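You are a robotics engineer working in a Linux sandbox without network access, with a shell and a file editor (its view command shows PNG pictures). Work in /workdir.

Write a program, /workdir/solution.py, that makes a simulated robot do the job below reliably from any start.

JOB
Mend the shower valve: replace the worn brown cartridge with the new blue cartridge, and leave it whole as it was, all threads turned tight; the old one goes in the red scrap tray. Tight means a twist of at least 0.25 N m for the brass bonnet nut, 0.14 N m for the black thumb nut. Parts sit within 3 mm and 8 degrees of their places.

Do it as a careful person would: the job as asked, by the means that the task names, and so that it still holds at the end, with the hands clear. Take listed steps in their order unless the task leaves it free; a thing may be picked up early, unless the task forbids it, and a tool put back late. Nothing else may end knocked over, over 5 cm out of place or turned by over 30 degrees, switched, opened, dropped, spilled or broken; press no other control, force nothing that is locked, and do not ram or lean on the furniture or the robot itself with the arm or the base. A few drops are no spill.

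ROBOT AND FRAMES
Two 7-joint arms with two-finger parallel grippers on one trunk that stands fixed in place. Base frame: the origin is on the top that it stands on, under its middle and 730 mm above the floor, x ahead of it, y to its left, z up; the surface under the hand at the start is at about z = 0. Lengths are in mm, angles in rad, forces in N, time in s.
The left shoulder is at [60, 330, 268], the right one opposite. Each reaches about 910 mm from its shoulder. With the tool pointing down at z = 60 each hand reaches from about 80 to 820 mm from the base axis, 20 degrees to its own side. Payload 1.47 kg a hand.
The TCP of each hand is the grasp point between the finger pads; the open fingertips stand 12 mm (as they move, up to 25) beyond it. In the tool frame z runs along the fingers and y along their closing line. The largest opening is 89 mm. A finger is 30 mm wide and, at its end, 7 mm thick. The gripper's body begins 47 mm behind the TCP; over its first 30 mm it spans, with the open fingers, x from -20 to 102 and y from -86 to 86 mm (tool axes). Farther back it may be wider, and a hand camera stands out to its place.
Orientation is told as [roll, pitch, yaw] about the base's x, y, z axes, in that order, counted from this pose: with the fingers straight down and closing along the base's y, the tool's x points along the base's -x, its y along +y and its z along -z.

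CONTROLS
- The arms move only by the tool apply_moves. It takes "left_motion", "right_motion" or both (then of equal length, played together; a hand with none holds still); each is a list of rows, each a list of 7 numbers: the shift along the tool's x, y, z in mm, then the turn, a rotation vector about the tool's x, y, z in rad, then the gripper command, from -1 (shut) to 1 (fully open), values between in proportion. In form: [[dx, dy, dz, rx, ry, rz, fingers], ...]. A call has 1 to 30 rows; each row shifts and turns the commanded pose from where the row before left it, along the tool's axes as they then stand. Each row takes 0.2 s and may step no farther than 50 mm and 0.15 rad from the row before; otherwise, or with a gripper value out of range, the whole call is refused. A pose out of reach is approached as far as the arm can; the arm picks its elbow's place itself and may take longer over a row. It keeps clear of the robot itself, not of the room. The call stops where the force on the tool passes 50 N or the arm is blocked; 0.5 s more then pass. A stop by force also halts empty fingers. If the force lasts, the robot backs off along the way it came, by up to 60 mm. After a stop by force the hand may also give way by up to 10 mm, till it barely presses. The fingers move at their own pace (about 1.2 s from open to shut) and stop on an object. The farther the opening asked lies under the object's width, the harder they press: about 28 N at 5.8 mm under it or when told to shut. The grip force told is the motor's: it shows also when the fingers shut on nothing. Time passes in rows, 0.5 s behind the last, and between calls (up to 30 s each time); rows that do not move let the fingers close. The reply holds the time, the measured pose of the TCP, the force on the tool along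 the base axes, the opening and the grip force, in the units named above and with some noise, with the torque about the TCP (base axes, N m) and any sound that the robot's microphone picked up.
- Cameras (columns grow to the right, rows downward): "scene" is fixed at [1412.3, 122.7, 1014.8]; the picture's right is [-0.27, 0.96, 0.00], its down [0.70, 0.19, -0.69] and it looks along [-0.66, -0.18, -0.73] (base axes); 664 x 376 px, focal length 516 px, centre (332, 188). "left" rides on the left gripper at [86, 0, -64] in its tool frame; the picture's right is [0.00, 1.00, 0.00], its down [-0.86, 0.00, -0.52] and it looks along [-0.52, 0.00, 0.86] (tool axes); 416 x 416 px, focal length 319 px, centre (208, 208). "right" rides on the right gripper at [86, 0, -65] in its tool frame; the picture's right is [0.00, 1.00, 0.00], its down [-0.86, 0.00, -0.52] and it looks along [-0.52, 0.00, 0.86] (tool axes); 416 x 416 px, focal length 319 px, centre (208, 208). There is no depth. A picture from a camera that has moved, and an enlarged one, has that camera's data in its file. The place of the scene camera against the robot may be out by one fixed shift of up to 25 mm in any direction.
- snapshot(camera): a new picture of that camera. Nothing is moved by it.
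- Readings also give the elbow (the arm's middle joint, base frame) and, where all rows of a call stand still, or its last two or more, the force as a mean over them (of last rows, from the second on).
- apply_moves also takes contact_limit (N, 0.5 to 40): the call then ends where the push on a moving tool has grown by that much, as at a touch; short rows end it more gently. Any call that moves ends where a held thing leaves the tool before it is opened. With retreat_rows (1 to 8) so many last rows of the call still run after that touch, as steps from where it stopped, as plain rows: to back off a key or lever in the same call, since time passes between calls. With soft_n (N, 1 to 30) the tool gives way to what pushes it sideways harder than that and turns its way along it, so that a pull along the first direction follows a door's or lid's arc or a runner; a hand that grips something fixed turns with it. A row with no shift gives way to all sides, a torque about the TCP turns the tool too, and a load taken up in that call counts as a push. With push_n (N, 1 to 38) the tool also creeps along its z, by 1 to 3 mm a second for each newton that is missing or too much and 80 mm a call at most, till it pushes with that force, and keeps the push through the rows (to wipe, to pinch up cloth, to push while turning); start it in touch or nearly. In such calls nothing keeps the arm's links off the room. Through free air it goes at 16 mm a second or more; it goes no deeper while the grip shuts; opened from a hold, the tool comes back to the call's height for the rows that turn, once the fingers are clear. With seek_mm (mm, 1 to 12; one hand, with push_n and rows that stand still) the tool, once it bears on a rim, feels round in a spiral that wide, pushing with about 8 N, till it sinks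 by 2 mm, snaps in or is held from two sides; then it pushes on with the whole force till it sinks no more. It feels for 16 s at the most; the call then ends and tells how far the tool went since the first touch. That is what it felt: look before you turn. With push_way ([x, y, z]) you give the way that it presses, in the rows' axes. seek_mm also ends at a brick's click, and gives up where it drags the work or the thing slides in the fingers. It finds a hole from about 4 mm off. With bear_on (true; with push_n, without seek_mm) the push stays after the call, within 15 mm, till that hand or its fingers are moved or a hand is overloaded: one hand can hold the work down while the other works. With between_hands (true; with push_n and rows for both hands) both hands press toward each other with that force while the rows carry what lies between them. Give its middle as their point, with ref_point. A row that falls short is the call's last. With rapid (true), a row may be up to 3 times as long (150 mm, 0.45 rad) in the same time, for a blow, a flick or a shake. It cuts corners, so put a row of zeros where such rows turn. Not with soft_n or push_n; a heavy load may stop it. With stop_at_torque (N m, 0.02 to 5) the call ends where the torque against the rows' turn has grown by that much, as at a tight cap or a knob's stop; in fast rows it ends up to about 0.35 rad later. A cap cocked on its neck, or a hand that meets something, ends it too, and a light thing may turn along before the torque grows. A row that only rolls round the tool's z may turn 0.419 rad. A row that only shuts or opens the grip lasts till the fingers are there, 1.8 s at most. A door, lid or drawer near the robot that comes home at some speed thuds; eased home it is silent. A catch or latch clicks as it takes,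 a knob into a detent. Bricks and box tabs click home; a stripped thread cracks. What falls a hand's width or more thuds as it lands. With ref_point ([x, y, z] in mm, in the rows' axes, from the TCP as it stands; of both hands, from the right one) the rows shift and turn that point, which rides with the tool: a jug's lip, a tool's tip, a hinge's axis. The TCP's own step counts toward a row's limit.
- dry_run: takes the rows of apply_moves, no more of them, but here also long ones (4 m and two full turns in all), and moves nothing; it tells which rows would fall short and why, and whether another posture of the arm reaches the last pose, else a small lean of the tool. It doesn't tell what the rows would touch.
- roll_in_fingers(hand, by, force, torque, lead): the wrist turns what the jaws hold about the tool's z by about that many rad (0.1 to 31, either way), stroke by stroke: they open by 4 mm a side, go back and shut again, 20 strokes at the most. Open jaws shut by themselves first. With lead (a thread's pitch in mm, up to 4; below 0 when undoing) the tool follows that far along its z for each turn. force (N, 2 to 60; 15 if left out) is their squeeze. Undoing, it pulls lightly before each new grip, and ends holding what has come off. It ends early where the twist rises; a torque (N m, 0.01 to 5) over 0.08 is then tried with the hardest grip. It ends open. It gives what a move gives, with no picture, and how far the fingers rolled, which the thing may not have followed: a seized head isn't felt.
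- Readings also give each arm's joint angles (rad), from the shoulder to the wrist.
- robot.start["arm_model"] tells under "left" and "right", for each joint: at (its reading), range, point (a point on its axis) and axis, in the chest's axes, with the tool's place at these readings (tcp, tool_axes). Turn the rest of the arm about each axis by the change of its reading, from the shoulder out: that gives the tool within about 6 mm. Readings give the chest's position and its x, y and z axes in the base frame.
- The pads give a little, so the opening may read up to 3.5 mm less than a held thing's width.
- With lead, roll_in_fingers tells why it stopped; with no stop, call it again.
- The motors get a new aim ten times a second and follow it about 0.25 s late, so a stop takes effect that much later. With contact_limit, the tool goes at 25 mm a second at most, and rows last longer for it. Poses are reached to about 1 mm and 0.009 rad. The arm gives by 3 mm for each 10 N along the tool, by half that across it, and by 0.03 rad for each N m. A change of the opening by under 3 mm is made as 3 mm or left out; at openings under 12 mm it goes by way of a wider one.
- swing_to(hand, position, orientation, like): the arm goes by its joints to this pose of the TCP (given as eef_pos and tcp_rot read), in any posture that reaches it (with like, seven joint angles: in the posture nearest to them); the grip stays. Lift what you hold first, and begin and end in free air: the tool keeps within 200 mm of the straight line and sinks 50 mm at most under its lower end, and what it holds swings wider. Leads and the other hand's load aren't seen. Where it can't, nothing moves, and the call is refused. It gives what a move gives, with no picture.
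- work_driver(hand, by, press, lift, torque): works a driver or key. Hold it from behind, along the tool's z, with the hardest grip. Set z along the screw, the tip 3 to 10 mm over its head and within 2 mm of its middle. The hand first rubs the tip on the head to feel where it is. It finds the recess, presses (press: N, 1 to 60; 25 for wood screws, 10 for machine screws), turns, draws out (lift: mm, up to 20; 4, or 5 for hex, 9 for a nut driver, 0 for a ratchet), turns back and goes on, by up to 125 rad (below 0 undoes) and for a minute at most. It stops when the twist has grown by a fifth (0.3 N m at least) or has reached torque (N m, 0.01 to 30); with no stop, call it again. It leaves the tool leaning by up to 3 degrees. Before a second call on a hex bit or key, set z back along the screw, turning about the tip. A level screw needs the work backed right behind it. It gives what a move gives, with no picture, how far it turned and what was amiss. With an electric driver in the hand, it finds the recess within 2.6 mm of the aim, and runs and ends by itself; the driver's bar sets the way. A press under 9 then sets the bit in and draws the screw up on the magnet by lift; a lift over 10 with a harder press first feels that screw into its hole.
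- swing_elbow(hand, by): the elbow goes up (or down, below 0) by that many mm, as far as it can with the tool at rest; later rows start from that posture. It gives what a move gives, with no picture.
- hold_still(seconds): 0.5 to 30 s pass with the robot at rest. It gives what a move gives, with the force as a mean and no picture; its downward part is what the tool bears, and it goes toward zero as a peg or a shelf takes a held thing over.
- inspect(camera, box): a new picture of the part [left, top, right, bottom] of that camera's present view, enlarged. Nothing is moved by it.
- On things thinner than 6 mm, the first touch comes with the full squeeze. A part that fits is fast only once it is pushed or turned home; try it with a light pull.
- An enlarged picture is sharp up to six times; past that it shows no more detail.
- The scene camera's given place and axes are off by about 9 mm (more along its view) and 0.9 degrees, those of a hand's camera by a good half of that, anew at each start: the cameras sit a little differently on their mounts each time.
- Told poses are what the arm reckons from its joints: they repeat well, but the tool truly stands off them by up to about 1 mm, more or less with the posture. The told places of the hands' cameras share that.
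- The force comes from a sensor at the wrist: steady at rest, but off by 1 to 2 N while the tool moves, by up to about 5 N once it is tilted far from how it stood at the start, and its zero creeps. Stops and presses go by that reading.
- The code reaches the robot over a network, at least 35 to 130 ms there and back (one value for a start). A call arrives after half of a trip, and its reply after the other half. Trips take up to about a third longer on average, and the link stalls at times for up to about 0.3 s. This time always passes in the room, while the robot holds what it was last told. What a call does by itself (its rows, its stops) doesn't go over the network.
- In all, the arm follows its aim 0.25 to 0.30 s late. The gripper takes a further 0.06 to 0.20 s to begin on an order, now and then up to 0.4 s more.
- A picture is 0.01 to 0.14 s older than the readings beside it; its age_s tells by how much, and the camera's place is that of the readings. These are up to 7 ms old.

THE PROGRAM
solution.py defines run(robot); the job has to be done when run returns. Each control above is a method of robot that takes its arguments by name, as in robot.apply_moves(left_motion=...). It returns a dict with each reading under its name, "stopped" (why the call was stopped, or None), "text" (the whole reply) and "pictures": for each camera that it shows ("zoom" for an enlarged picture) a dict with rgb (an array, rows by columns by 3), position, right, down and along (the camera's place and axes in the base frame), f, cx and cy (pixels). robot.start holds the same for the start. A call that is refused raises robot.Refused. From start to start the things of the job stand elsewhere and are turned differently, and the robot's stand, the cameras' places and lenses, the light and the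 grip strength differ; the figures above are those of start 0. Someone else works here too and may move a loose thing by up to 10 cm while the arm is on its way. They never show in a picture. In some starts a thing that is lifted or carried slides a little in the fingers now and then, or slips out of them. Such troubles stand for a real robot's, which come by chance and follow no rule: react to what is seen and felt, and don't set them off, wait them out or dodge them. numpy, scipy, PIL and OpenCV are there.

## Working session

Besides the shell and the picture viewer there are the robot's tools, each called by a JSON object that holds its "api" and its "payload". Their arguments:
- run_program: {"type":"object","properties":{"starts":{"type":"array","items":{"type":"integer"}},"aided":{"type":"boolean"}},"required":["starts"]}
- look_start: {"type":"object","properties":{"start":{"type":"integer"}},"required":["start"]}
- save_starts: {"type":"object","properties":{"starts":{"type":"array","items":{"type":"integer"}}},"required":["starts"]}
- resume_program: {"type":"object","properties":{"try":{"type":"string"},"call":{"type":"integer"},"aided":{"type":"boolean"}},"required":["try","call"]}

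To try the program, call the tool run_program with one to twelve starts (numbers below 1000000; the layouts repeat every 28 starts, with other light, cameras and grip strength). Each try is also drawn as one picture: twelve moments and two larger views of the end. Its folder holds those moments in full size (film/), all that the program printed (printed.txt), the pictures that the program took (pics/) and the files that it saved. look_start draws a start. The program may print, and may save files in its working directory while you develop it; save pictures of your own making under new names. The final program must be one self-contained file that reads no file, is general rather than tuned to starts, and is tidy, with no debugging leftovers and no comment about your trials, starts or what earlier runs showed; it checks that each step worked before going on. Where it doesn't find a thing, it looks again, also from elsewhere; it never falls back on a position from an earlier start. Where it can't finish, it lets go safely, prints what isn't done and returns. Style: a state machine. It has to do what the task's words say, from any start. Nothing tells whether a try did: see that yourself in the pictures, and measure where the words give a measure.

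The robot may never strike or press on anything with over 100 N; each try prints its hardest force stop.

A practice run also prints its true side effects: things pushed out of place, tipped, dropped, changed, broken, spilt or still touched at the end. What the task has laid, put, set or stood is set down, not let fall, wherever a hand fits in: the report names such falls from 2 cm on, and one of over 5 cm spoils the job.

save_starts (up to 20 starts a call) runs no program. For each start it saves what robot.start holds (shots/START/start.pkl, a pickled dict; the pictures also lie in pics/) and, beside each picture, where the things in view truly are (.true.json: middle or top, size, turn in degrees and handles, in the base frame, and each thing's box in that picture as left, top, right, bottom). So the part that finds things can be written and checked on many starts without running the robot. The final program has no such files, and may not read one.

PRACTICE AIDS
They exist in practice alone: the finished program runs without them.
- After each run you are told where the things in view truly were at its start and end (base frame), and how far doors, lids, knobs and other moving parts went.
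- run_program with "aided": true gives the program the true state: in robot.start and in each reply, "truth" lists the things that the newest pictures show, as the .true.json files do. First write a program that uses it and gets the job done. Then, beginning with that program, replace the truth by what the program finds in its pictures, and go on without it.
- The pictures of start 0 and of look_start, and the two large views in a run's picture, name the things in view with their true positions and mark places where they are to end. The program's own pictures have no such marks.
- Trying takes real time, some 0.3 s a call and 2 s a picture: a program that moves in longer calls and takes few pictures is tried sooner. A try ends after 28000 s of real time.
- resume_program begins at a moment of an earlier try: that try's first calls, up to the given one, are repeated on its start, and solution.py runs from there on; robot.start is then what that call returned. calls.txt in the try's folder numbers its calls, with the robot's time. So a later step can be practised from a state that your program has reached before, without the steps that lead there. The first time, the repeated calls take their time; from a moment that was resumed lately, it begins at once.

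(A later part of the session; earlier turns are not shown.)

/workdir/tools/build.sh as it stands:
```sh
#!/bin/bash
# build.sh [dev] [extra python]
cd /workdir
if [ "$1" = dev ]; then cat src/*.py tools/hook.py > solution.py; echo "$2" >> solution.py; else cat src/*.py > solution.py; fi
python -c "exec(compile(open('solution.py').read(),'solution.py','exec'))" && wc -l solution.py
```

```bash
cd /workdir && cat src/70_hand.py
```

```text
# ---------------------------------------------------------------- handling parts

class Hold:
    """A way to take a part: the tool's pose, the width it shuts on and how far it opens for it."""

    def __init__(self, tool, width, opening, cost):
        self.tool, self.width, self.opening, self.cost = tool, width, opening, cost


class Fitter(Scout):
    """The working arm as it takes, carries, turns and presses parts."""

    PUSH, STROKE = 37.0, 4.0

    def __init__(self, robot, bench):
        super().__init__(robot, bench)
        self.failed = []                # tool poses that have led to setbacks

    @property
    def foot(self):
        """Where the foot of the held part is."""
        return self.arm.pose(self.load[1].p)

    def setbacks_at(self, tool):
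        return sum(norm(tool.p - other.p) < 25 and norm(rotvec(tool.R.T @ other.R)) < 0.2 for other in self.failed)

    def dislike(self, tool):
        """The cost of a tool pose for its lean, for its camera's side and for past setbacks."""
        lean, side = attitude(tool)
        overrolled = abs(self.arm.roll_of(tool)) > self.arm.SURE_ROLL
        return norm(lean) + 0.3 * abs(wrap(side - self.front)) + overrolled + self.setbacks_at(tool)

    def forearm_room(self, tool):
        return self.bench.among_things(self.arm.forearm(tool), enough=90.0).min() - self.arm.FOREARM_RADIUS

    # ---- choosing holds and places

    def rate(self, part, tool, width, margin=1.5):
        """The hold with the tool at this pose, or None if the hand cannot be there."""
        arm, bench = self.arm, self.bench
        shut = part.pose.local(tool(hand_points(width + 3)[0]))
        if (not all(arm.reaches(tool.shifted(rise * Z), roll=arm.MOST_ROLL) for rise in (0, 60))
                or bench.headroom(tool, width) < 1 or self.forearm_room(tool) < 5
                or part.shape.distance(shut).min() < 0.5 or PALM.distance(tool.local(part.pose(part.skin))).min() < 5):
            return None
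        for opening in (width + 15, width + 7):
            room, hover = bench.room(tool, opening, but=[part]), self.backed_off(part, tool, opening)
            way_in = line(hover.shifted(60 * Z), hover, 20) + line(hover, tool, 10)
            if room > margin and all(bench.room(pose, opening, but=[part]) > margin for pose in way_in):
                cost = self.dislike(tool) + 4 / np.clip(room, 1, 15) + (opening < width + 10)
                return Hold(tool, width, opening, cost)
        return None

    def holds_along(self, part):
        """Holds with the tool along the part's axis, as it has to be held on the valve."""
        if part.pose.tilt > (40 if part.round else 60) * DEGREE:
            return []
        turn, holds = swing(Z, part.pose.axis), []
        keeps_turn = part in (self.bench.plate, self.bench.knob)        # held from its front, it goes back as it was
        front = bearing(-part.pose.R[:, 1]) if keeps_turn else self.front
        for aside in wrap(around(12)):
            hold = self.rate(part, Pose(part.pose((0, 0, part.grip)), turn @ hand_axes(front + aside)), part.width)
            if hold:
                hold.cost += 0.6 * abs(aside) * keeps_turn
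                holds.append(hold)
        return sorted(holds, key=lambda hold: hold.cost)

    def pinches(self, part):
        """Tool poses that pinch the part by a waist or by its end faces, with widths and costs."""
        arm, axis = self.arm, part.pose.axis
        leans = np.arange(-55, 66, 10) * DEGREE
        if abs(axis[2]) > 0.6:
            turns = [hand_axes(side, lean) for side, lean in product(self.front + around(12), leans)]
        else:
            turns = [hand_axes(side, lean) for side, lean in product(bearing(axis) + around(4), leans)]
            turns += [rot(axis * roll) @ hand_axes(side, lean)
                      for side, lean, roll in product(bearing(axis) + around(2), leans[::2], (-0.7, -0.35, 0.35, 0.7))]
        for R in turns:
            along = R[:, 1] @ axis
            if abs(along) < 0.8:
                R, waists = swing(R[:, 1], R[:, 1] - along * axis) @ R, part.waists
            else:
                R, waists = swing(R[:, 1], along * axis) @ R, [(part.height / 2, round(part.height))]
            for (height, width), aside, depth in product(waists, (0, -6, 6, -11, 11), (13, 8, 4)):
                tool = Pose(part.pose((0, 0, height)) - R @ (aside, 0, finger_reach(width) - depth), R)
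                if 10 <= width < 70 and arm.reaches(tool, roll=arm.MOST_ROLL) and self.bench.headroom(tool, width) > 1:
                    yield tool, width, self.dislike(tool) + abs(aside) / 25 + 3 / depth

    def backed_off(self, part, tool, opening):
        """The tool drawn back along its axis till the fingers are clear of the part."""
        tips = fingers(round(opening)).corners * (1, 0, 1)
        for distance in range(10, 130, 5):
            back = tool.shifted(-distance * tool.axis)
            if back.local(part.pose(part.skin))[:, 2].min() > tips[:, 2].max() + 8 or distance >= 70:
                return back

    def can_approach(self, part, hold):
        return self.arm.could_follow(self.route(self.backed_off(part, hold.tool, hold.opening)) + [hold.tool])

    def first_hold(self, part, holds):
        return next((hold for hold in holds[:8] if self.can_approach(part, hold)), None)

    def free_spots(self, part):
        """Bare spots on the board that leave room round the part, the handiest first."""
        bench = self.bench
        points = bench.board.pose(bench.GRID[::4, ::4].reshape(-1, 3))
        size = np.ptp(part.shape.corners[:, :2], axis=0).min() / 2
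        room = bench.among_things(points + 10 * Z, [part], size + 60) - size
        if part.round and bench.plate.seated:           # keep the roomiest spot free for the plate
            spots = self.free_spots(bench.plate)
            for kept in spots[np.argsort(-bench.bare_round(spots), kind="stable")[:1]]:
                room = np.minimum(room, np.linalg.norm(points - kept, axis=1) - bench.plate.shape.radius - size)
        away = np.linalg.norm(points - flat(self.arm.shoulder), axis=1)
        good = (bench.bare_round(points) > size + 8) & (room > 12) & (290 < away) & (away < 690)
        forward = np.maximum(-bench.board.pose.local(points)[:, 1], 0)      # toward the table's edge
        cost = (np.linalg.norm(points - flat(bench.valve.place), axis=1) + 3 * np.maximum(45 - room, 0)
                + (0.8 * forward + 2 * np.maximum(50 + size - bench.from_board_edge(points), 0)) * part.round)
        for loose in set(bench.known([part])) & {bench.tray, bench.new}:
            cost += np.maximum(220 - np.linalg.norm(points - flat(loose.place), axis=1), 0)
        return points[good][np.argsort(cost[good])]

    def stances(self, part, grip, width):
        """Ways to rest a part so held on its foot, else on its side, else on its head, the best first.

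        Each is a cost, that tilt at rest, and the tool's pose with the part over the origin.
        """
        level, stances = hand_axes(0), []
        axis = level @ grip.axis
        hinge, tilt = unit(np.cross(axis, Z)), angle_between(axis, Z)
        points, spare = map(np.concatenate, zip(hand_points(width), hand_points(width + 15)))
        for rest, slack in ((0, part.steady), (np.pi / 2, 8 * DEGREE), (np.pi, part.steady)):
            for share in (0, 0.5, 1) if abs(tilt - rest) > slack else (0,):
                tool = Pose((0, 0, 0), rot(hinge * (tilt - rest - np.sign(tilt - rest) * share * slack)) @ level)
                held = tool * grip
                bottom = held(part.shape.corners)[:, 2].min()
                fall = max(0.0, bottom + 1 - (tool(points)[:, 2] - spare).min())
                if tool.axis[2] < -0.45 and fall < 15 * part.steady:
                    cost = 3 * rest + 0.5 * share + 0.2 * fall + norm(attitude(tool)[0])
                    stances.append((cost, rest, tool.shifted(Z * (fall - bottom) - flat(held(part.shape.middle)))))
        return sorted(stances, key=lambda stance: stance[0])

    def can_take_again(self, part, pose, rest):
        """Whether the hand could take the part up from this pose, to fit it or to turn it farther."""
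        if rest == 0:
            tools = [Pose(pose.p + Z * part.grip, hand_axes(self.arm.azimuth(pose.p)))]
        else:
            turns = [hand_axes(bearing(way * pose.axis), lean * DEGREE) for way, lean in ((1, -35), (-1, 55))]
            tools = [Pose(pose((0, 0, part.waists[0][0])) - 20 * R[:, 2], R) for R in turns]
        return any(self.arm.reaches(tool) and self.arm.reaches(tool.shifted(100 * Z))
                   and (rest == 0 or self.has_room(part, tool, part.width, 15)) for tool in tools)

    def has_room(self, part, tool, width, margin, grip=None):
        load = None if grip is None else (part, grip)
        return (all(self.bench.room(tool.shifted(rise * Z), width + 15, load, [part]) > margin for rise in (0, 40, 80))
                and self.forearm_room(tool) > 5)

    def place_for(self, part, grip, width):
        """The tool pose that sets the part down on the board, upright if that can be, or None."""
        arm, spots = self.arm, self.free_spots(part)[:200]
        for _, rest, stance in self.stances(part, grip, width)[:4]:
            turned = [Pose((0, 0, 0), rot(Z * side)) * stance for side in self.front + around(12)]
            options = [(self.dislike(tool) + 0.02 * rank, tool.shifted(spot))
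                       for tool in turned for rank, spot in enumerate(spots)]
            tools = [tool for _, tool in sorted(options, key=lambda option: option[0])]
            fitting = (tool for margin, tool in product((20, 8), tools)
                       if self.bench.bare_round((tool * grip)(part.shape.corners)).min() > margin / 2
                       and arm.reaches(tool) and arm.reaches(tool.shifted(80 * Z))
                       and all(norm(tool.p - other.p) > 40 for other in self.failed)
                       and self.has_room(part, tool, width, margin, grip)
                       and self.can_take_again(part, tool * grip, rest))
            for tool in islice(fitting, 6):
                if tool.axis[2] < -0.95 or arm.could_follow(self.route(tool.shifted(60 * Z)) + [tool]):
                    return tool
        return None

    def plan_turn(self, part):
        """A hold on the part and a place for it that leave it nearer to upright, or None."""
        plans = []
        for tool, width, cost in self.pinches(part):
            stances = self.stances(part, tool.inverse() * part.pose, width)
            plans += [(cost + stance[0], tool, width) for stance in stances[:1]]
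        plans.sort(key=lambda plan: plan[0])
        for margin in (1.5, -3.0):
            tried = []
            for _, tool, width in plans:
                fresh = len(tried) < 12 and all(norm(rotvec(tool.R.T @ other.R)) > 0.1 for other in tried)
                hold = fresh and self.rate(part, tool, width, margin)
                if hold:
                    tried.append(tool)
                    place = self.can_approach(part, hold) and self.place_for(part, tool.inverse() * part.pose, width)
                    if place:
                        return hold, place
        return None

    def ways_into_tray(self):
        """Tool poses that stand the held cartridge aslant in the tray.

        Each comes with its cost, and with how far from the tray's walls the stem's tip will lie.
        """
        (part, grip), tray = self.load, self.bench.tray.pose
        feet = np.mgrid[-42:43:4, -28:29:4, TRAY_FLOOR:TRAY_FLOOR + 1].reshape(3, -1).T
        for yaw, slope in product(around(48), (26, 32, 38, 42, 45, 48, 52, 60, 75)):
            R = hand_axes(bearing(tray.R[:, 0]) + yaw, (90 - slope) * DEGREE)
            turned = Pose((0, 0, 0), swing(R @ grip.axis, -R[:, 2]) @ R)
            offset = -flat(turned(grip.p)) - Z * (turned * grip)(part.shape.corners)[:, 2].min()
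            insides = ((60, 45) - np.abs(feet - part.height * heading(yaw))[:, :2]).min(1)
            for foot, inside in zip(feet[insides > -5], insides[insides > -5]):
                tool = turned.shifted(tray(foot) + offset)
                if self.arm.reaches(tool, 3):
                    cost = slope + 1.5 * max(13 - inside, 0) + abs(foot[1]) / 4 + 25 * self.setbacks_at(tool)
                    yield cost, inside, tool

    def place_in_tray(self):
        """The tool pose that lays the held cartridge in the tray, as flat as the arm can."""
        bench, ways = self.bench, sorted(self.ways_into_tray(), key=lambda way: way[0])
        for margin, least in ((20, 7), (10, 7), (10, 2), (3, -5)):
            clear = (tool for _, inside, tool in ways
                     if inside > least and self.forearm_room(tool) > margin
                     and self.arm.reaches(tool.shifted(40 * Z), 3)
                     and bench.headroom(tool, 25) > 12 and bench.room(tool.shifted(8 * Z), 25, self.load) > 4
                     and all(bench.room(tool.shifted(rise * Z), 25, self.load, [bench.tray]) > margin
                             for rise in (0, 50)))
            for tool in islice(clear, 6):
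                if self.arm.could_follow(self.route(tool.shifted(35 * Z)) + [tool]):
                    return tool
        raise Setback("the hand cannot get at the tray")

    # ---- taking and letting go

    def grasp(self, part, hold):
        arm = self.arm
        self.failed.append(hold.tool)
        arm.set_fingers(hold.opening)
        self.travel(self.backed_off(part, hold.tool, hold.opening))
        if not arm.feel(hold.tool) and norm(arm.pose.p - hold.tool.p) > 3:
            raise Setback("the fingers touched something on the way in")
        self.shut_on(hold.width)
        self.failed.pop()
        arm.held_width = hold.width
        self.take_up(part)

    def shut_on(self, width):
        arm = self.arm
        arm.set_fingers(0)
        gap = arm.gap
        if not width - 4 < gap < width + 3:
            arm.set_fingers(max(width, gap) + 8)
            raise Setback(f"the fingers shut to {gap:.0f} mm, not on it")
        arm.relax()

    def take_up(self, part):
        grip = self.arm.pose.inverse() * part.pose
        self.load = part, grip.shifted(-Y * grip(part.shape.middle)[1])

    def lift(self):
        """Draws the held part straight up till it is free, against friction if need be."""
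        arm, part = self.arm, self.load[0]
        on_guide = norm(flat(self.foot - self.bench.seat_of(part).p)) < 8
        top = arm.pose.p[2] + max(12.0, part.mouth + 4 - self.foot[2] if on_guide else 0.0)
        part.seated, part.pose = False, None
        while arm.pose.p[2] < top - 1.5 and not arm.feel(arm.aim.raised_to(top), 5):
            for step in range(100):
                arm.lean_on(-2.5)
                if step > 1 and arm.force[2] > -2.5:
                    break
                if arm.force[2] < (-18 if part.thread else -44) or arm.pose.p[2] > top + 4:
                    self.lower_again()
                    part.seated = on_guide
                    raise Setback("it does not come free")

    def lower_again(self):
        while self.arm.force[2] < -3:
            self.arm.lean_on(2.5)
        self.let_go()

    def let_go(self):
        arm, (part, grip) = self.arm, self.load
        arm.relax()
        part.pose, self.load = arm.pose * grip, None
        arm.set_fingers(arm.gap + 15)
        self.draw_back(part)

    def draw_back(self, part):
        self.arm.aim = self.arm.pose
        self.arm.play(line(self.arm.aim, self.backed_off(part, self.arm.aim, self.arm.gap), 12))

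    def touch_down(self, tool, clearance=25.0):
        """Lowers the held part till it touches what is under it."""
        self.failed.append(tool)
        self.travel(tool.shifted(clearance * Z))
        if self.arm.feel(tool.shifted(-16 * Z), 3):
            raise Setback("there is nothing under it where it was to stand")
        if self.arm.pose.p[2] > tool.p[2] + 11 or "blocked" in self.arm.text:
            raise Setback("it touched something before it was down")
        self.failed.pop()

    def set_down(self, tool):
        self.touch_down(tool)
        self.let_go()

    def measure_grip(self):
        """Sees how the part lies in the fingers. Tells whether it could be made out."""
        (part, grip), tool = self.load, self.arm.pose
        shape, pose = part.shape, tool * grip
        view = self.view(pose(shape.middle), shape.radius + 12, past_load=False)
        in_jaws = np.array([[*tool.R[:, 0], 0, 0, 0], [*tool.axis, 0, 0, 0], [0, 0, 0, *tool.R[:, 1]],
                            [0, 0, 0, *tool.axis]])
        slides = sorted(product((0, -4, 4), (0, 4, 8, 12, 16, -4), (0, -0.15, 0.15)),
                        key=lambda slide: norm(slide * vec(1, 1, 25)))
        starts = (pose.nudged(vec(*slide, 0) @ in_jaws, grip.local((0, 0, 15))) for slide in slides)
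        pose, agreed = best_fit(shape, starts, [view], in_jaws, 3, 0.62)
        pose, agreed = best_fit(shape, [pose], [view], WAYS, 1)
        if agreed > 0.45:
            self.load = part, tool.inverse() * pose
        return agreed > 0.45

    def check_grip(self):
        if not self.measure_grip():
            raise Setback("it is not to be made out in the fingers")

    # ---- work on the valve

    def poise_over(self, part, seat, rise, way):
        """Puts the open fingers squarely round a part that is so far up its thread, and winds the wrist back.

        A stroke that way (1 tightens) then ends short of the wrist's stop, where the elbow would swing out.
        """
        arm = self.arm
        arm.set_fingers(part.width + 8)
        square = Pose(seat.p + Z * (rise + part.grip), hand_axes(attitude(arm.aim)[1]))
        arm.fly(line(arm.aim, square) + line(square, square, roll=arm.joints[6] + way * self.STROKE / 2))

    def stroke_and_pull(self, part):
        """One undoing stroke and a light pull in the same grip. Tells whether the part has come off."""
        arm = self.arm
        self.shut_on(part.width)
        arm.play(line(arm.aim, arm.aim.shifted(Z * part.thread.advance(self.STROKE)), roll=self.STROKE),
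                 stop_at_torque=0.4)
        arm.relax()
        for _ in range(3):
            arm.lean_on(-1.5)
            if arm.force[2] < -5:
                arm.relax()
                return False
        return True

    def unscrew(self, part):
        """Rolls the part nearly to the end of its thread; from there each stroke ends with a pull."""
        arm, thread, seat, rolled = self.arm, part.thread, self.bench.seat_of(part), 0.0
        self.load = None
        for _ in range(int(thread.angle / self.STROKE) + 7):
            self.poise_over(part, seat, max(min(thread.advance(rolled), thread.travel) - 1, 0), -1)
            left = thread.angle - rolled
            if left > self.STROKE:
                rolled += arm.roll_in_fingers(by=-min(left - 2, self.STROKE), force=45, lead=-thread.pitch)
                off = "come off" in arm.text
            else:
                off = self.stroke_and_pull(part)
            if off:
                arm.opening, arm.held_width = 0, part.width
                self.load = part, Pose((0, 0, part.grip), rot(X * np.pi))
                return
        raise Setback("it does not come off its thread")

    def aim_at_guide(self, part):
        """The seat of the held part, as a close picture of its guide shows it."""
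        valve = self.bench.valve.pose
        if not part.round:
            return valve * Pose(part.seat)
        top = valve(part.seat * (1, 1, 0) + Z * part.mouth)
        shape = part.guide + CARTRIDGE.at(0, 0, CARTRIDGE_SEAT) if part is self.bench.bonnet else part.guide
        pose, agreed = best_fit(shape, [valve], [self.view(top, part.guide.radius + 5)], SLIDE, 1.5)
        return (pose if agreed > 0.35 else valve) * Pose(part.seat)

    def tool_at(self, seat):
        """The tool pose that puts the held part upright with its foot at the seat."""
        part, grip = self.load
        R = hand_axes(self.front)
        R = swing(R @ grip.axis, Z) @ R
        turn = 0.0 if part.round else bearing(seat.R[:, 0]) - bearing(R @ grip.R[:, 0])
        tools = [Pose(seat.p - turned @ grip.p, turned) for turned in (rot(Z * turn) @ R, rot(Z * (turn + np.pi)) @ R)]
        return next(filter(self.arm.reaches, tools), tools[0])

    def slip_over(self, seat):
        """Lowers the held part onto its guide till it meets its seat, thread or seal."""
        arm, part = self.arm, self.load[0]
        stem = CARTRIDGE_SEAT + 95 if part in (self.bench.plate, self.bench.bonnet) else 0
        clear = max(part.mouth + 12, stem + 7)
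        on = part.mouth - 2 if part.round else seat.p[2] + 6       # the plate may hang on one stud
        self.travel(self.tool_at(seat.raised_to(clear)))
        for shift in [0 * X] + [r * heading(a) for r, n in ((0, 1), (1.0, 4), (1.9, 6)) for a in around(n) + r]:
            aim = seat.shifted(shift)
            arm.fly(line(arm.aim, self.tool_at(aim.raised_to(clear))))
            arm.home_in(self.tool_at(aim.raised_to(part.mouth + 3)))
            arm.feel(self.tool_at(aim.shifted(-2 * Z)), 3)
            self.press(on - 2, 20 if part.round and not part.thread else 7)
            if self.foot[2] < on:
                return
            arm.relax()
            arm.play(line(arm.aim, arm.aim.shifted(Z * (clear - self.foot[2])), 8))
            self.measure_grip()
        raise Setback("it does not find its way on")

    def press(self, height, force):
        """Pushes the held part down till its foot is at that height or the push is that hard."""
        for _ in range(70):
            if self.arm.force[2] > force or self.foot[2] < height:
                break
            self.arm.lean_on(2.5)

    def press_on_top(self, part):
        """Pushes a seated part home with the tips of the shut fingers."""
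        arm, top = self.arm, self.bench.seat_of(part)((0, 0, part.height + finger_reach(0)))
        self.travel(Pose(top + 22 * Z, hand_axes(self.front)))
        arm.set_fingers(0)
        if arm.feel(arm.aim.shifted(-27 * Z), 3):
            raise Setback("it is not where it was put")
        for _ in range(40):
            if arm.force[2] > self.PUSH:
                break
            arm.lean_on(2.5)
        arm.relax()
        arm.fly([arm.aim.shifted(25 * Z)])

    def screw_on(self, seat):
        """Turns the part that has just been put on its thread till a second try finds it tight."""
        arm, (part, grip) = self.arm, self.load
        thread, rolled, tight = part.thread, 0.0, False
        arm.relax()
        part.pose, self.load = arm.pose * grip, None
        for _ in range(int(thread.angle / self.STROKE) + 10):
            self.poise_over(part, seat, max(thread.travel - thread.advance(rolled), 0), 1)
            more = arm.roll_in_fingers(by=self.STROKE, force=20, lead=thread.pitch, torque=thread.twist)
            was_tight, tight, rolled = tight, "rose to the torque" in arm.text, rolled + more
            if tight and was_tight and more < 1:
                return self.draw_back(part)
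        raise Setback("it does not get tight")
```

```bash
cd /workdir && cat src/80_job.py
```

```text
# ---------------------------------------------------------------- the job

class Job:
    """The state machine. Each state is a method that does its work and gives the next state."""

    MOST_SETBACKS, MOST_TURNS = 9, 12   # for any one step

    def __init__(self, robot):
        self.robot = robot
        self.bench = bench = Bench()
        self.fitter = Fitter(robot, bench)
        off = [(part, self.park) for part in (bench.knob, *bench.nuts, bench.plate, bench.bonnet)]
        on = [(part, self.fit_on) for part in (bench.new, bench.bonnet, bench.plate, *bench.nuts, bench.knob)]
        scrapped = [(bench.old, self.scrap)]
        self.steps = off + scrapped + on + scrapped     # the last is a look that it still lies in the tray
        self.setbacks = self.turns = 0
        self.lost_at = None             # the last known pose of a part that has gone astray

    @property
    def part(self):
        return self.steps[0][0]

    def run(self):
        state = self.clear_left_arm
        while state is not None:
            try:
                state = state()
            except (Setback, self.robot.Refused, ValueError, cv2.error) as setback:
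                state = self.note(setback, state)

    def note(self, setback, state):
        print(f"{state.__name__}, {self.part.name if self.steps else 'valve'}: {setback}")
        fitter = self.fitter
        if isinstance(setback, Dropped):
            part, grip = fitter.load
            part.pose, part.seated, fitter.load = None, False, None
            self.lost_at = fitter.arm.pose * grip
        if state == self.give_up:
            return self.finish
        if state == self.finish:
            return None
        self.setbacks += 1
        return self.give_up if self.setbacks > self.MOST_SETBACKS else self.back_off

    # ---- states

    def clear_left_arm(self):
        arm = Arm(self.robot, "left")
        raised = arm.pose.raised_to(420)
        aside = Pose(flat(arm.shoulder) + (240, 190, 420), raised.R)
        arm.play(line(arm.aim, raised, 25) + [raised] + line(raised, aside))
        self.fitter.arm.fly(line(self.fitter.arm.aim, self.fitter.drawn_in(self.fitter.arm.aim.raised_to(380))))
        self.fitter.straighten()
        return self.choose

    def choose(self):
        if self.bench.bare is None:
            return self.survey
        if not self.steps:
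            return self.finish
        if self.fitter.load:
            return self.steps[0][1]
        return self.take_off if self.part.seated else self.pick_up

    def survey(self):
        self.fitter.survey(self.setbacks)
        self.setbacks = 0
        return self.choose

    def take_off(self):
        fitter, part = self.fitter, self.part
        fitter.locate_valve()
        hold = fitter.first_hold(part, fitter.holds_along(part))
        if hold is None:
            raise Setback("the hand cannot get at it")
        fitter.grasp(part, hold)
        if part.thread:
            fitter.unscrew(part)
        fitter.lift()
        return self.choose

    def pick_up(self):
        fitter, part = self.fitter, self.part
        if part is self.bench.old and part.pose is None and fitter.tray_is_filled():
            return self.next_step
        fitter.locate(part, self.lost_at)
        hold = fitter.first_hold(part, fitter.holds_along(part))
        if hold is None:
            return self.turn_upright
        fitter.grasp(part, hold)
        fitter.lift()
        return self.choose

    def turn_upright(self):
        """Stands a fallen or ill-placed part on the board, by way of its side if need be."""
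        fitter, part = self.fitter, self.part
        self.turns += 1
        if self.turns > self.MOST_TURNS:
            raise Setback("it does not stay upright")
        plan = fitter.plan_turn(part)
        if plan is None:
            raise Setback("the hand cannot get at it")
        hold, place = plan
        fitter.grasp(part, hold)
        fitter.lift()
        fitter.set_down(place)
        return self.pick_up

    def put_aside(self):
        fitter = self.fitter
        if self.setbacks:
            fitter.measure_grip()
        (part, grip), width = fitter.load, round(fitter.arm.gap)
        place = fitter.place_for(part, grip, width)
        if place is None:
            raise Setback("there is no room to set it down")
        fitter.set_down(place)
        part.pose = place * grip
        return self.choose

    def park(self):
        self.put_aside()
        return self.next_step

    def scrap(self):
        fitter = self.fitter
        fitter.locate_tray()
        fitter.check_grip()
        fitter.touch_down(fitter.place_in_tray(), 35)
        if not fitter.tray_is_under_hand():
            raise Setback("the tray is no longer there")
        fitter.let_go()
        return self.check_tray

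    def check_tray(self):
        self.part.pose, self.lost_at = None, self.bench.tray.pose
        if not self.fitter.tray_is_filled():
            raise Setback("it is not in the tray")
        return self.next_step

    def fit_on(self):
        fitter, part = self.fitter, self.part
        fitter.go_to_see(self.bench.valve.pose((0, 0, 115)), 225, size=70)
        fitter.check_grip()
        fitter.locate_valve()
        seat = fitter.aim_at_guide(part)
        fitter.slip_over(seat)
        part.seated = True
        if part.thread:
            fitter.screw_on(seat)
        elif part is self.bench.knob:
            fitter.press(seat.p[2] + 2, 24)
            fitter.let_go()
            fitter.press_on_top(part)
        else:
            fitter.press(seat.p[2] - 8, fitter.PUSH)
            fitter.let_go()
        return self.check_seat

    def check_seat(self):
        fitter, bench, part = self.fitter, self.bench, self.part
        bench.put_valve(bench.valve.pose)
        view, seat = fitter.locate_valve(), bench.seat_of(part)
        shape = STEM if part is bench.new else part.shape
        pose, agreed = best_fit(shape, [seat.shifted(rise * Z) for rise in (0, 4, 8, 14)], [view], RISE, 3, 0.6)
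        if agreed < 0.45 and part is not bench.new:
            pose = fitter.examine(part, part.place, 15)
        square = pose is not None and norm(flat(pose.p - seat.p)) < 3 and pose.tilt < 4 * DEGREE
        if square and abs(pose.p[2] - seat.p[2]) < 2.6:
            return self.next_step
        part.pose, part.seated, self.lost_at = pose, square and part.round, seat
        raise Setback("it does not sit in its place")

    def next_step(self):
        self.steps.pop(0)
        self.setbacks = self.turns = 0
        self.fitter.failed.clear()
        return self.choose

    def back_off(self):
        fitter, arm = self.fitter, self.fitter.arm
        arm.relax()
        if fitter.load:
            fitter.lift()
            return self.put_aside if self.setbacks % 2 == 0 else self.choose
        arm.set_fingers(min(arm.gap + 8, WIDE_OPEN))
        arm.feel(arm.aim.shifted(-40 * arm.aim.axis), 6)
        plate = self.bench.plate
        hard_to_get = self.setbacks > 1 and not self.part.seated and self.steps[0][1] == self.park
        return self.postpone if hard_to_get and plate.seated else self.choose

    def postpone(self):
        """Leaves a fallen part till the plate is off, when there is more to see and more room."""
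        self.steps.insert(self.steps.index((self.bench.plate, self.park)) + 1, self.steps[0])
        return self.next_step

    def give_up(self):
        if self.fitter.load:
            self.fitter.lift()
            self.put_aside()
        return self.finish

    def finish(self):
        for part, state in self.steps[:-1] or self.steps:
            print(f"Not done: {state.__name__.replace('_', ' ')}, {part.name}")
        fitter, arm = self.fitter, self.fitter.arm
        if fitter.load:
            arm.feel(Pose(flat(arm.aim.p), arm.aim.R), 3)
            fitter.let_go()
        arm.play(line(arm.aim, fitter.drawn_in(arm.aim.raised_to(330)), 25))
        return None


def run(robot):
    Job(robot).run()
```

```bash
cd /workdir && tools/build.sh && python tools/lint.py | tail -20; grep -n -i -E "DEV|truth|open\(|start [0-9]|trial run|debug" solution.py | head; awk 'length>120' solution.py | wc -l; md5sum solution.py
```

```text
2009 solution.py
unused ['_', '__add__', '__call__', '__mul__']
shadows raised_to {'z'}
shadows at {'z', 'r'}
shadows distance {'z', 'r'}
shadows outline {'z', 'r'}
shadows turned_part {'z', 'r'}
shadows rectangle {'z'}
shadows at_height {'z'}
shadows colour {'r'}
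undefined reaches {'SURE_ROLL'}
shadows learn_wood {'r'}
shadows slip_over {'r'}
foreign attrs ['BORDER_REPLICATE', 'CC_STAT_AREA', 'DIST_L2', 'GaussianBlur', 'INTER_LINEAR', 'MORPH_BLACKHAT', 'MORPH_OPEN', 'Refused', 'Rodrigues', 'Sobel', 'T', '__name__', 'abs', 'all', 'any', 'append', 'apply_moves', 'arange', 'arccos', 'arctan2', 'argmax', 'argsort', 'array', 'as_euler', 'as_matrix', 'as_rotvec', 'asarray', 'ascontiguousarray', 'astype', 'c_', 'ceil', 'clip', 'concatenate', 'connectedComponentsWithStats', 'convexHull', 'cos', 'cross', 'diag', 'dilate', 'distanceTransform', 'dot', 'dry_run', 'erode', 'error', 'fillConvexPoly', 'float32', 'from_euler', 'from_matrix', 'full', 'geomspace', 'get', 'group', 'hypot', 'index', 'indices', 'inf', 'insert', 'inspect', 'int32', 'interp', 'linalg', 'linspace', 'log', 'max', 'maximum', 'mean', 'median', 'mgrid', 'min', 'minimum', 'morphologyEx', 'moveaxis', 'ndindex', 'ones', 'outer', 'pi', 'pop', 'ptp', 'pyrDown', 'r_', 'remap', 'replace', 'reshape', 'sign', 'sin', 'snapshot', 'sort', 'sqrt', 'subtract', 'sum', 'tolist', 'transpose', 'uint8', 'unique', 'vstack', 'where', 'zeros']
0
bf31619508b7c88e0b41d2e16c2e9047  solution.py
```

{"api": "run_program", "payload": {"starts": [76,77,78,79,80,81,83,90,92,93,94,101]}}

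```text
start 76: the program ran to its end; ended at 1572 s after 579 calls; force stops 0; side effects: none; picture: runs/036_start76/film.png
truly, at the start (base frame, mm): new blue cartridge middle [660.0, 82.0, 60.0], turned -136.0 degrees; white shower knob middle [594.0, -106.0, 155.0], turned 45.0 degrees; brass bonnet nut middle [594.0, -106.0, 101.0], turned 45.0 degrees; nickel cover plate middle [594.0, -106.0, 127.0], turned 45.0 degrees; black thumb nut middle [552.0, -148.0, 128.0], turned 45.0 degrees; black thumb nut middle [636.0, -64.0, 128.0], turned 45.0 degrees; red scrap tray top [884.0, 28.0, 16.0], turned 45.0 degrees; leaflet middle [378.0, 105.0, 133.0], turned 43.0 degrees; shower valve middle [594.0, -106.0, 74.0], turned 45.0 degrees; shower valve board middle [629.0, -141.0, 12.0], turned 45.0 degrees
truly, at the end (base frame, mm): new blue cartridge middle [594.0, -106.0, 107.0], turned -136.0 degrees; white shower knob middle [595.0, -106.0, 156.0], turned 45.0 degrees; brass bonnet nut middle [594.0, -106.0, 101.0], turned -66.0 degrees; nickel cover plate middle [594.0, -106.0, 127.0], turned 45.0 degrees; black thumb nut middle [552.0, -148.0, 128.0], turned -42.0 degrees; black thumb nut middle [637.0, -63.0, 128.0], turned -47.0 degrees; worn brown cartridge middle [881.0, 39.0, 30.0], turned 127.0 degrees; red scrap tray top [884.0, 28.0, 16.0], turned 45.0 degrees; red scrap tray middle [884.0, 28.0, 27.0], turned 45.0 degrees; shower valve middle [594.0, -106.0, 74.0], turned 45.0 degrees; shower valve board middle [629.0, -141.0, 12.0], turned 45.0 degrees; radio tuning knob middle [56.0, 760.0, 206.0], turned to 0.0 degrees (shut 0.0, open 270.0); light bulb middle [-14.0, 622.0, 202.0], turned 135.0 degrees
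truly, parts that move: radio tuning knob turns from 0 (shut) to 270 (open) degrees: 0 at the start, 0 to 0 on the way, 0 at the end
fit_on, black thumb nut: it slipped out of the fingers

start 77: the program ran to its end; ended at 301 s after 174 calls; force stops 0; side effects: none; picture: runs/036_start77/film.png
truly, at the start (base frame, mm): new blue cartridge middle [455.0, 49.0, 60.0], turned -126.0 degrees; white shower knob middle [488.0, -71.0, 155.0], turned 45.0 degrees; nickel cover plate middle [488.0, -71.0, 127.0], turned 45.0 degrees; black thumb nut middle [445.0, -113.0, 128.0], turned 45.0 degrees; black thumb nut middle [530.0, -28.0, 128.0], turned 45.0 degrees; red scrap tray top [778.0, 64.0, 16.0], turned 45.0 degrees; leaflet middle [305.0, 112.0, 133.0], turned 45.0 degrees; shower valve board middle [523.0, -106.0, 12.0], turned 45.0 degrees; shower valve middle [488.0, -71.0, 74.0], turned 45.0 degrees
truly, at the end (base frame, mm): new blue cartridge middle [455.0, 49.0, 60.0], turned -126.0 degrees; white shower knob middle [488.0, -71.0, 155.0], turned 45.0 degrees; nickel cover plate middle [488.0, -71.0, 127.0], turned 45.0 degrees; black thumb nut middle [445.0, -113.0, 128.0], turned 45.0 degrees; black thumb nut middle [530.0, -28.0, 128.0], turned 45.0 degrees; red scrap tray top [778.0, 64.0, 16.0], turned 45.0 degrees; shower valve middle [488.0, -71.0, 74.0], turned 45.0 degrees; shower valve board middle [523.0, -106.0, 12.0], turned 45.0 degrees; leaflet middle [305.0, 112.0, 133.0], turned 45.0 degrees
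survey, knob: what looked like the valve is not
survey, knob: what looked like the valve is not
survey, knob: what looked like the valve is not
survey, knob: the pictures of the valve disagree
survey, knob: what looked like the valve is not
survey, knob: the pictures of the valve disagree
survey, knob: what looked like the valve is not
survey, knob: what looked like the valve is not
survey, knob: the pictures of the valve disagree
survey, knob: what looked like the valve is not
Not done: park, knob
Not done: park, black thumb nut
Not done: park, black thumb nut
Not done: park, cover plate
Not done: park, brass bonnet nut
Not done: scrap, worn cartridge
Not done: fit on, new cartridge
Not done: fit on, brass bonnet nut
Not done: fit on, cover plate
Not done: fit on, black thumb nut
Not done: fit on, black thumb nut
Not done: fit on, knob

start 78: the program ran to its end; ended at 1497 s after 560 calls; force stops 0; side effects: none; picture: runs/036_start78/film.png
truly, at the start (base frame, mm): new blue cartridge middle [449.0, -23.0, 60.0], turned -35.0 degrees; white shower knob middle [523.0, -106.0, 155.0], turned 45.0 degrees; nickel cover plate middle [523.0, -106.0, 127.0], turned 45.0 degrees; black thumb nut middle [481.0, -148.0, 128.0], turned 45.0 degrees; black thumb nut middle [566.0, -64.0, 128.0], turned 45.0 degrees; red scrap tray top [813.0, 28.0, 16.0], turned 45.0 degrees; leaflet middle [347.0, 75.0, 133.0], turned 46.0 degrees; shower valve middle [523.0, -106.0, 74.0], turned 45.0 degrees; shower valve board middle [559.0, -141.0, 12.0], turned 45.0 degrees
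truly, at the end (base frame, mm): new blue cartridge middle [522.0, -106.0, 107.0], turned -35.0 degrees; white shower knob middle [523.0, -106.0, 155.0], turned 51.0 degrees; nickel cover plate middle [522.0, -106.0, 127.0], turned 45.0 degrees; black thumb nut middle [565.0, -64.0, 128.0], turned -47.0 degrees; worn brown cartridge middle [826.0, 30.0, 30.0], turned 157.0 degrees; red scrap tray top [813.0, 28.0, 16.0], turned 45.0 degrees; red scrap tray middle [813.0, 28.0, 27.0], turned 45.0 degrees; shower valve middle [522.0, -106.0, 74.0], turned 45.0 degrees; shower valve board middle [559.0, -141.0, 12.0], turned 45.0 degrees
park, brass bonnet nut: it slipped out of the fingers

start 79: the program ran to its end; ended at 1576 s after 580 calls; force stops 0; side effects: none; picture: runs/036_start79/film.png
truly, at the start (base frame, mm): new blue cartridge middle [473.0, -19.0, 60.0], turned -70.0 degrees; white shower knob middle [523.0, -106.0, 155.0], turned 45.0 degrees; nickel cover plate middle [523.0, -106.0, 127.0], turned 45.0 degrees; black thumb nut middle [481.0, -148.0, 128.0], turned 45.0 degrees; black thumb nut middle [566.0, -64.0, 128.0], turned 45.0 degrees; red scrap tray top [694.0, 158.0, 16.0], turned 79.0 degrees; leaflet middle [340.0, 77.0, 133.0], turned 45.0 degrees; shower valve middle [523.0, -106.0, 74.0], turned 45.0 degrees; shower valve board middle [559.0, -141.0, 12.0], turned 45.0 degrees; red scrap tray middle [694.0, 158.0, 27.0], turned 79.0 degrees
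truly, at the end (base frame, mm): new blue cartridge middle [524.0, -106.0, 107.0], turned -39.0 degrees; white shower knob middle [524.0, -106.0, 156.0], turned -4.0 degrees; nickel cover plate middle [524.0, -106.0, 127.0], turned 45.0 degrees; black thumb nut middle [482.0, -148.0, 128.0], turned 21.0 degrees; black thumb nut middle [567.0, -63.0, 128.0], turned -47.0 degrees; worn brown cartridge middle [704.0, 169.0, 30.0], turned -176.0 degrees; red scrap tray top [694.0, 158.0, 16.0], turned 79.0 degrees; red scrap tray middle [694.0, 158.0, 27.0], turned 79.0 degrees; shower valve middle [524.0, -106.0, 74.0], turned 45.0 degrees; shower valve board middle [559.0, -141.0, 12.0], turned 45.0 degrees; leaflet middle [340.0, 77.0, 133.0], turned 45.0 degrees; radio tuning knob middle [-14.0, 760.0, 206.0], turned to 0.0 degrees (shut 0.0, open 270.0)
truly, parts that move: radio tuning knob turns from 0 (shut) to 270 (open) degrees: 0 at the start, 0 to 0 on the way, 0 at the end
pick_up, knob: the fingers shut to 0 mm, not on it

start 80: the program ran to its end; ended at 1437 s after 532 calls; force stops 0; side effects: none; picture: runs/036_start80/film.png
truly, at the start (base frame, mm): new blue cartridge middle [517.0, -28.0, 60.0], turned 89.0 degrees; white shower knob middle [594.0, -106.0, 155.0], turned 45.0 degrees; nickel cover plate middle [594.0, -106.0, 127.0], turned 45.0 degrees; black thumb nut middle [552.0, -148.0, 128.0], turned 45.0 degrees; black thumb nut middle [636.0, -64.0, 128.0], turned 45.0 degrees; red scrap tray top [884.0, 28.0, 16.0], turned 45.0 degrees; leaflet middle [405.0, 83.0, 133.0], turned 49.0 degrees; shower valve middle [594.0, -106.0, 74.0], turned 45.0 degrees
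truly, at the end (base frame, mm): new blue cartridge middle [594.0, -106.0, 107.0], turned 89.0 degrees; white shower knob middle [594.0, -106.0, 155.0], turned 38.0 degrees; nickel cover plate middle [594.0, -106.0, 127.0], turned 45.0 degrees; black thumb nut middle [552.0, -148.0, 128.0], turned -3.0 degrees; black thumb nut middle [637.0, -63.0, 128.0], turned -47.0 degrees; worn brown cartridge middle [875.0, 38.0, 30.0], turned 112.0 degrees; red scrap tray top [884.0, 28.0, 16.0], turned 45.0 degrees; red scrap tray middle [884.0, 28.0, 27.0], turned 45.0 degrees; shower valve middle [594.0, -106.0, 74.0], turned 45.0 degrees; shower valve board middle [629.0, -141.0, 12.0], turned 45.0 degrees

start 81: the program ran to its end; ended at 1531 s after 557 calls; force stops 0; side effects: none; picture: runs/036_start81/film.png
truly, at the start (base frame, mm): new blue cartridge middle [585.0, 105.0, 60.0], turned 99.0 degrees; white shower knob middle [523.0, -106.0, 155.0], turned 45.0 degrees; nickel cover plate middle [523.0, -106.0, 127.0], turned 45.0 degrees; black thumb nut middle [481.0, -148.0, 128.0], turned 45.0 degrees; black thumb nut middle [566.0, -64.0, 128.0], turned 45.0 degrees; red scrap tray top [813.0, 28.0, 16.0], turned 45.0 degrees; leaflet middle [335.0, 82.0, 133.0], turned 39.0 degrees; shower valve middle [523.0, -106.0, 74.0], turned 45.0 degrees; shower valve board middle [559.0, -141.0, 12.0], turned 45.0 degrees
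truly, at the end (base frame, mm): new blue cartridge middle [524.0, -106.0, 107.0], turned 99.0 degrees; white shower knob middle [524.0, -106.0, 155.0], turned 45.0 degrees; nickel cover plate middle [524.0, -106.0, 127.0], turned 45.0 degrees; black thumb nut middle [481.0, -148.0, 128.0], turned -91.0 degrees; black thumb nut middle [566.0, -64.0, 128.0], turned -39.0 degrees; worn brown cartridge middle [833.0, 28.0, 30.0], turned 159.0 degrees; red scrap tray top [813.0, 28.0, 16.0], turned 45.0 degrees; red scrap tray middle [813.0, 28.0, 27.0], turned 45.0 degrees; shower valve middle [524.0, -106.0, 74.0], turned 45.0 degrees; shower valve board middle [559.0, -141.0, 12.0], turned 45.0 degrees
fit_on, black thumb nut: it slipped out of the fingers

start 83: the program ran to its end; ended at 1490 s after 549 calls; force stops 0; side effects: none; picture: runs/036_start83/film.png
truly, at the start (base frame, mm): new blue cartridge middle [595.0, 94.0, 60.0], turned 88.0 degrees; white shower knob middle [523.0, -106.0, 155.0], turned 45.0 degrees; nickel cover plate middle [523.0, -106.0, 127.0], turned 45.0 degrees; black thumb nut middle [481.0, -148.0, 128.0], turned 45.0 degrees; black thumb nut middle [566.0, -64.0, 128.0], turned 45.0 degrees; red scrap tray top [813.0, 28.0, 16.0], turned 45.0 degrees; leaflet middle [337.0, 85.0, 133.0], turned 41.0 degrees; shower valve middle [523.0, -106.0, 74.0], turned 45.0 degrees; shower valve board middle [559.0, -141.0, 12.0], turned 45.0 degrees
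truly, at the end (base frame, mm): new blue cartridge middle [524.0, -106.0, 107.0], turned 88.0 degrees; white shower knob middle [524.0, -106.0, 155.0], turned 46.0 degrees; nickel cover plate middle [524.0, -106.0, 127.0], turned 45.0 degrees; black thumb nut middle [482.0, -148.0, 128.0], turned 23.0 degrees; black thumb nut middle [567.0, -64.0, 128.0], turned -48.0 degrees; worn brown cartridge middle [823.0, 24.0, 30.0], turned 157.0 degrees; red scrap tray top [813.0, 28.0, 16.0], turned 45.0 degrees; red scrap tray middle [813.0, 28.0, 27.0], turned 45.0 degrees; shower valve middle [524.0, -106.0, 74.0], turned 45.0 degrees; shower valve board middle [559.0, -141.0, 12.0], turned 45.0 degrees
truly, parts that move: radio tuning knob turns from 0 (shut) to 270 (open) degrees: 0 at the start, 0 to 0 on the way, 0 at the end

start 90: the program ran to its end; ended at 1583 s after 589 calls; force stops 0; side effects: none; picture: runs/036_start90/film.png
truly, at the start (base frame, mm): new blue cartridge middle [650.0, 97.0, 60.0], turned 46.0 degrees; white shower knob middle [594.0, -106.0, 155.0], turned 45.0 degrees; brass bonnet nut middle [594.0, -106.0, 101.0], turned 45.0 degrees; nickel cover plate middle [594.0, -106.0, 127.0], turned 45.0 degrees; black thumb nut middle [552.0, -148.0, 128.0], turned 45.0 degrees; black thumb nut middle [636.0, -64.0, 128.0], turned 45.0 degrees; red scrap tray top [884.0, 28.0, 16.0], turned 45.0 degrees; leaflet middle [400.0, 93.0, 133.0], turned 47.0 degrees; shower valve middle [594.0, -106.0, 74.0], turned 45.0 degrees
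truly, at the end (base frame, mm): new blue cartridge middle [594.0, -106.0, 107.0], turned 50.0 degrees; white shower knob middle [594.0, -106.0, 155.0], turned 45.0 degrees; brass bonnet nut middle [594.0, -106.0, 101.0], turned -58.0 degrees; nickel cover plate middle [594.0, -106.0, 127.0], turned 45.0 degrees; black thumb nut middle [552.0, -149.0, 128.0], turned -3.0 degrees; black thumb nut middle [636.0, -64.0, 128.0], turned 9.0 degrees; worn brown cartridge middle [870.0, 35.0, 30.0], turned 125.0 degrees; red scrap tray top [884.0, 28.0, 16.0], turned 45.0 degrees; red scrap tray middle [884.0, 28.0, 27.0], turned 45.0 degrees; shower valve middle [594.0, -106.0, 74.0], turned 45.0 degrees; shower valve board middle [629.0, -141.0, 12.0], turned 45.0 degrees; radio tuning knob middle [56.0, 760.0, 206.0], turned to 0.0 degrees (shut 0.0, open 270.0); light bulb middle [-14.0, 622.0, 202.0], turned 135.0 degrees
truly, parts that move: radio tuning knob turns from 0 (shut) to 270 (open) degrees: 0 at the start, 0 to 0 on the way, 0 at the end
park, black thumb nut: it slipped out of the fingers

start 92: the program ran to its end; ended at 1552 s after 583 calls; force stops 0; side effects: none; picture: runs/036_start92/film.png
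truly, at the start (base frame, mm): new blue cartridge middle [557.0, 95.0, 33.0], turned -152.0 degrees; white shower knob middle [594.0, -106.0, 155.0], turned 45.0 degrees; nickel cover plate middle [594.0, -106.0, 127.0], turned 45.0 degrees; black thumb nut middle [552.0, -148.0, 128.0], turned 45.0 degrees; black thumb nut middle [636.0, -64.0, 128.0], turned 45.0 degrees; red scrap tray top [884.0, 28.0, 16.0], turned 45.0 degrees; leaflet middle [393.0, 93.0, 133.0], turned 45.0 degrees; shower valve middle [594.0, -106.0, 74.0], turned 45.0 degrees; shower valve board middle [629.0, -141.0, 12.0], turned 45.0 degrees
truly, at the end (base frame, mm): new blue cartridge middle [595.0, -106.0, 107.0], turned -169.0 degrees; white shower knob middle [595.0, -105.0, 155.0], turned 45.0 degrees; nickel cover plate middle [595.0, -106.0, 127.0], turned 45.0 degrees; black thumb nut middle [553.0, -148.0, 128.0], turned -1.0 degrees; black thumb nut middle [638.0, -63.0, 128.0], turned -46.0 degrees; worn brown cartridge middle [874.0, 39.0, 30.0], turned 112.0 degrees; red scrap tray top [884.0, 28.0, 16.0], turned 45.0 degrees; red scrap tray middle [884.0, 28.0, 27.0], turned 45.0 degrees; shower valve middle [595.0, -106.0, 74.0], turned 45.0 degrees; shower valve board middle [630.0, -141.0, 12.0], turned 45.0 degrees; light bulb middle [-14.0, 622.0, 202.0], turned 135.0 degrees
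pick_up, brass bonnet nut: the fingers shut to 0 mm, not on it

start 93: the program ran to its end; ended at 1509 s after 556 calls; force stops 0; side effects: none; picture: runs/036_start93/film.png
truly, at the start (base frame, mm): new blue cartridge middle [650.0, 70.0, 60.0], turned -47.0 degrees; white shower knob middle [594.0, -106.0, 155.0], turned 45.0 degrees; brass bonnet nut middle [594.0, -106.0, 101.0], turned 45.0 degrees; nickel cover plate middle [594.0, -106.0, 127.0], turned 45.0 degrees; black thumb nut middle [552.0, -148.0, 128.0], turned 45.0 degrees; black thumb nut middle [636.0, -64.0, 128.0], turned 45.0 degrees; red scrap tray top [884.0, 28.0, 16.0], turned 45.0 degrees; leaflet middle [383.0, 108.0, 133.0], turned 41.0 degrees; shower valve middle [594.0, -106.0, 74.0], turned 45.0 degrees; shower valve board middle [629.0, -141.0, 12.0], turned 45.0 degrees
truly, at the end (base frame, mm): new blue cartridge middle [595.0, -106.0, 107.0], turned -47.0 degrees; white shower knob middle [595.0, -106.0, 155.0], turned 46.0 degrees; brass bonnet nut middle [594.0, -106.0, 101.0], turned -58.0 degrees; nickel cover plate middle [594.0, -106.0, 127.0], turned 45.0 degrees; black thumb nut middle [637.0, -63.0, 128.0], turned -47.0 degrees; worn brown cartridge middle [873.0, 38.0, 30.0], turned 112.0 degrees; red scrap tray top [884.0, 28.0, 16.0], turned 45.0 degrees; red scrap tray middle [884.0, 28.0, 27.0], turned 45.0 degrees; shower valve middle [594.0, -106.0, 74.0], turned 45.0 degrees; shower valve board middle [629.0, -141.0, 12.0], turned 45.0 degrees; light bulb middle [-14.0, 622.0, 202.0], turned 135.0 degrees; radio tuning knob middle [56.0, 760.0, 206.0], turned to 0.0 degrees (shut 0.0, open 270.0)
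truly, parts that move: radio tuning knob turns from 0 (shut) to 270 (open) degrees: 0 at the start, 0 to 0 on the way, 0 at the end

start 94: the program ran to its end; ended at 1528 s after 584 calls; force stops 0; side effects: none; picture: runs/036_start94/film.png
truly, at the start (base frame, mm): new blue cartridge middle [622.0, 161.0, 33.0], turned -130.0 degrees; white shower knob middle [594.0, -106.0, 155.0], turned 45.0 degrees; brass bonnet nut middle [594.0, -106.0, 101.0], turned 45.0 degrees; nickel cover plate middle [594.0, -106.0, 127.0], turned 45.0 degrees; black thumb nut middle [552.0, -148.0, 128.0], turned 45.0 degrees; black thumb nut middle [636.0, -64.0, 128.0], turned 45.0 degrees; red scrap tray top [884.0, 28.0, 16.0], turned 45.0 degrees; leaflet middle [394.0, 90.0, 133.0], turned 46.0 degrees; shower valve middle [594.0, -106.0, 74.0], turned 45.0 degrees; shower valve board middle [629.0, -141.0, 12.0], turned 45.0 degrees
truly, at the end (base frame, mm): new blue cartridge middle [595.0, -105.0, 107.0], turned 169.0 degrees; white shower knob middle [595.0, -105.0, 155.0], turned 45.0 degrees; brass bonnet nut middle [595.0, -105.0, 101.0], turned -64.0 degrees; nickel cover plate middle [595.0, -105.0, 127.0], turned 45.0 degrees; black thumb nut middle [552.0, -148.0, 128.0], turned -3.0 degrees; black thumb nut middle [637.0, -63.0, 128.0], turned -47.0 degrees; worn brown cartridge middle [862.0, 54.0, 30.0], turned -56.0 degrees; red scrap tray top [884.0, 28.0, 16.0], turned 45.0 degrees; red scrap tray middle [884.0, 28.0, 27.0], turned 45.0 degrees; shower valve middle [595.0, -105.0, 74.0], turned 45.0 degrees; shower valve board middle [629.0, -141.0, 12.0], turned 45.0 degrees; radio tuning knob middle [56.0, 760.0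, 206.0], turned to 0.0 degrees (shut 0.0, open 270.0); light bulb middle [-14.0, 622.0, 202.0], turned 135.0 degrees
truly, parts that move: radio tuning knob turns from 0 (shut) to 270 (open) degrees: 0 at the start, 0 to 0 on the way, 0 at the end

start 101: the program ran to its end; ended at 1239 s after 504 calls; force stops 0; side effects: none; picture: runs/036_start101/film.png
truly, at the start (base frame, mm): new blue cartridge middle [571.0, 33.0, 60.0], turned -11.0 degrees; white shower knob middle [594.0, -106.0, 155.0], turned 45.0 degrees; nickel cover plate middle [594.0, -106.0, 127.0], turned 45.0 degrees; black thumb nut middle [552.0, -148.0, 128.0], turned 45.0 degrees; black thumb nut middle [636.0, -64.0, 128.0], turned 45.0 degrees; red scrap tray top [884.0, 28.0, 16.0], turned 45.0 degrees; leaflet middle [388.0, 94.0, 133.0], turned 43.0 degrees; shower valve middle [594.0, -106.0, 74.0], turned 45.0 degrees; shower valve board middle [629.0, -141.0, 12.0], turned 45.0 degrees
truly, at the end (base frame, mm): new blue cartridge middle [571.0, 33.0, 60.0], turned -10.0 degrees; white shower knob middle [707.0, -212.0, 29.0], turned 75.0 degrees; brass bonnet nut middle [397.0, -269.0, 25.0], turned -52.0 degrees; nickel cover plate middle [509.0, -326.0, 21.0], turned 75.0 degrees; black thumb nut middle [395.0, -184.0, 19.0], turned -2.0 degrees; black thumb nut middle [638.0, -282.0, 19.0], turned -46.0 degrees; worn brown cartridge middle [850.0, 97.0, 26.0], turned -41.0 degrees; red scrap tray top [884.0, 28.0, 16.0], turned 45.0 degrees; red scrap tray middle [884.0, 28.0, 27.0], turned 45.0 degrees; shower valve middle [594.0, -106.0, 74.0], turned 45.0 degrees; light bulb middle [-14.0, 622.0, 202.0], turned 135.0 degrees;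 shower valve board middle [629.0, -141.0, 12.0], turned 45.0 degrees; leaflet middle [388.0, 94.0, 133.0], turned 43.0 degrees
scrap, worn cartridge: it slipped out of the fingers
pick_up, worn cartridge: it is not to be seen
turn_upright, worn cartridge: the hand cannot get at it
turn_upright, worn cartridge: the hand cannot get at it
turn_upright, worn cartridge: the hand cannot get at it
turn_upright, worn cartridge: the hand cannot get at it
turn_upright, worn cartridge: the hand cannot get at it
turn_upright, worn cartridge: the hand cannot get at it
turn_upright, worn cartridge: the hand cannot get at it
turn_upright, worn cartridge: the hand cannot get at it
Not done: scrap, worn cartridge
Not done: fit on, new cartridge
Not done: fit on, brass bonnet nut
Not done: fit on, cover plate
Not done: fit on, black thumb nut
Not done: fit on, black thumb nut
Not done: fit on, knob
```

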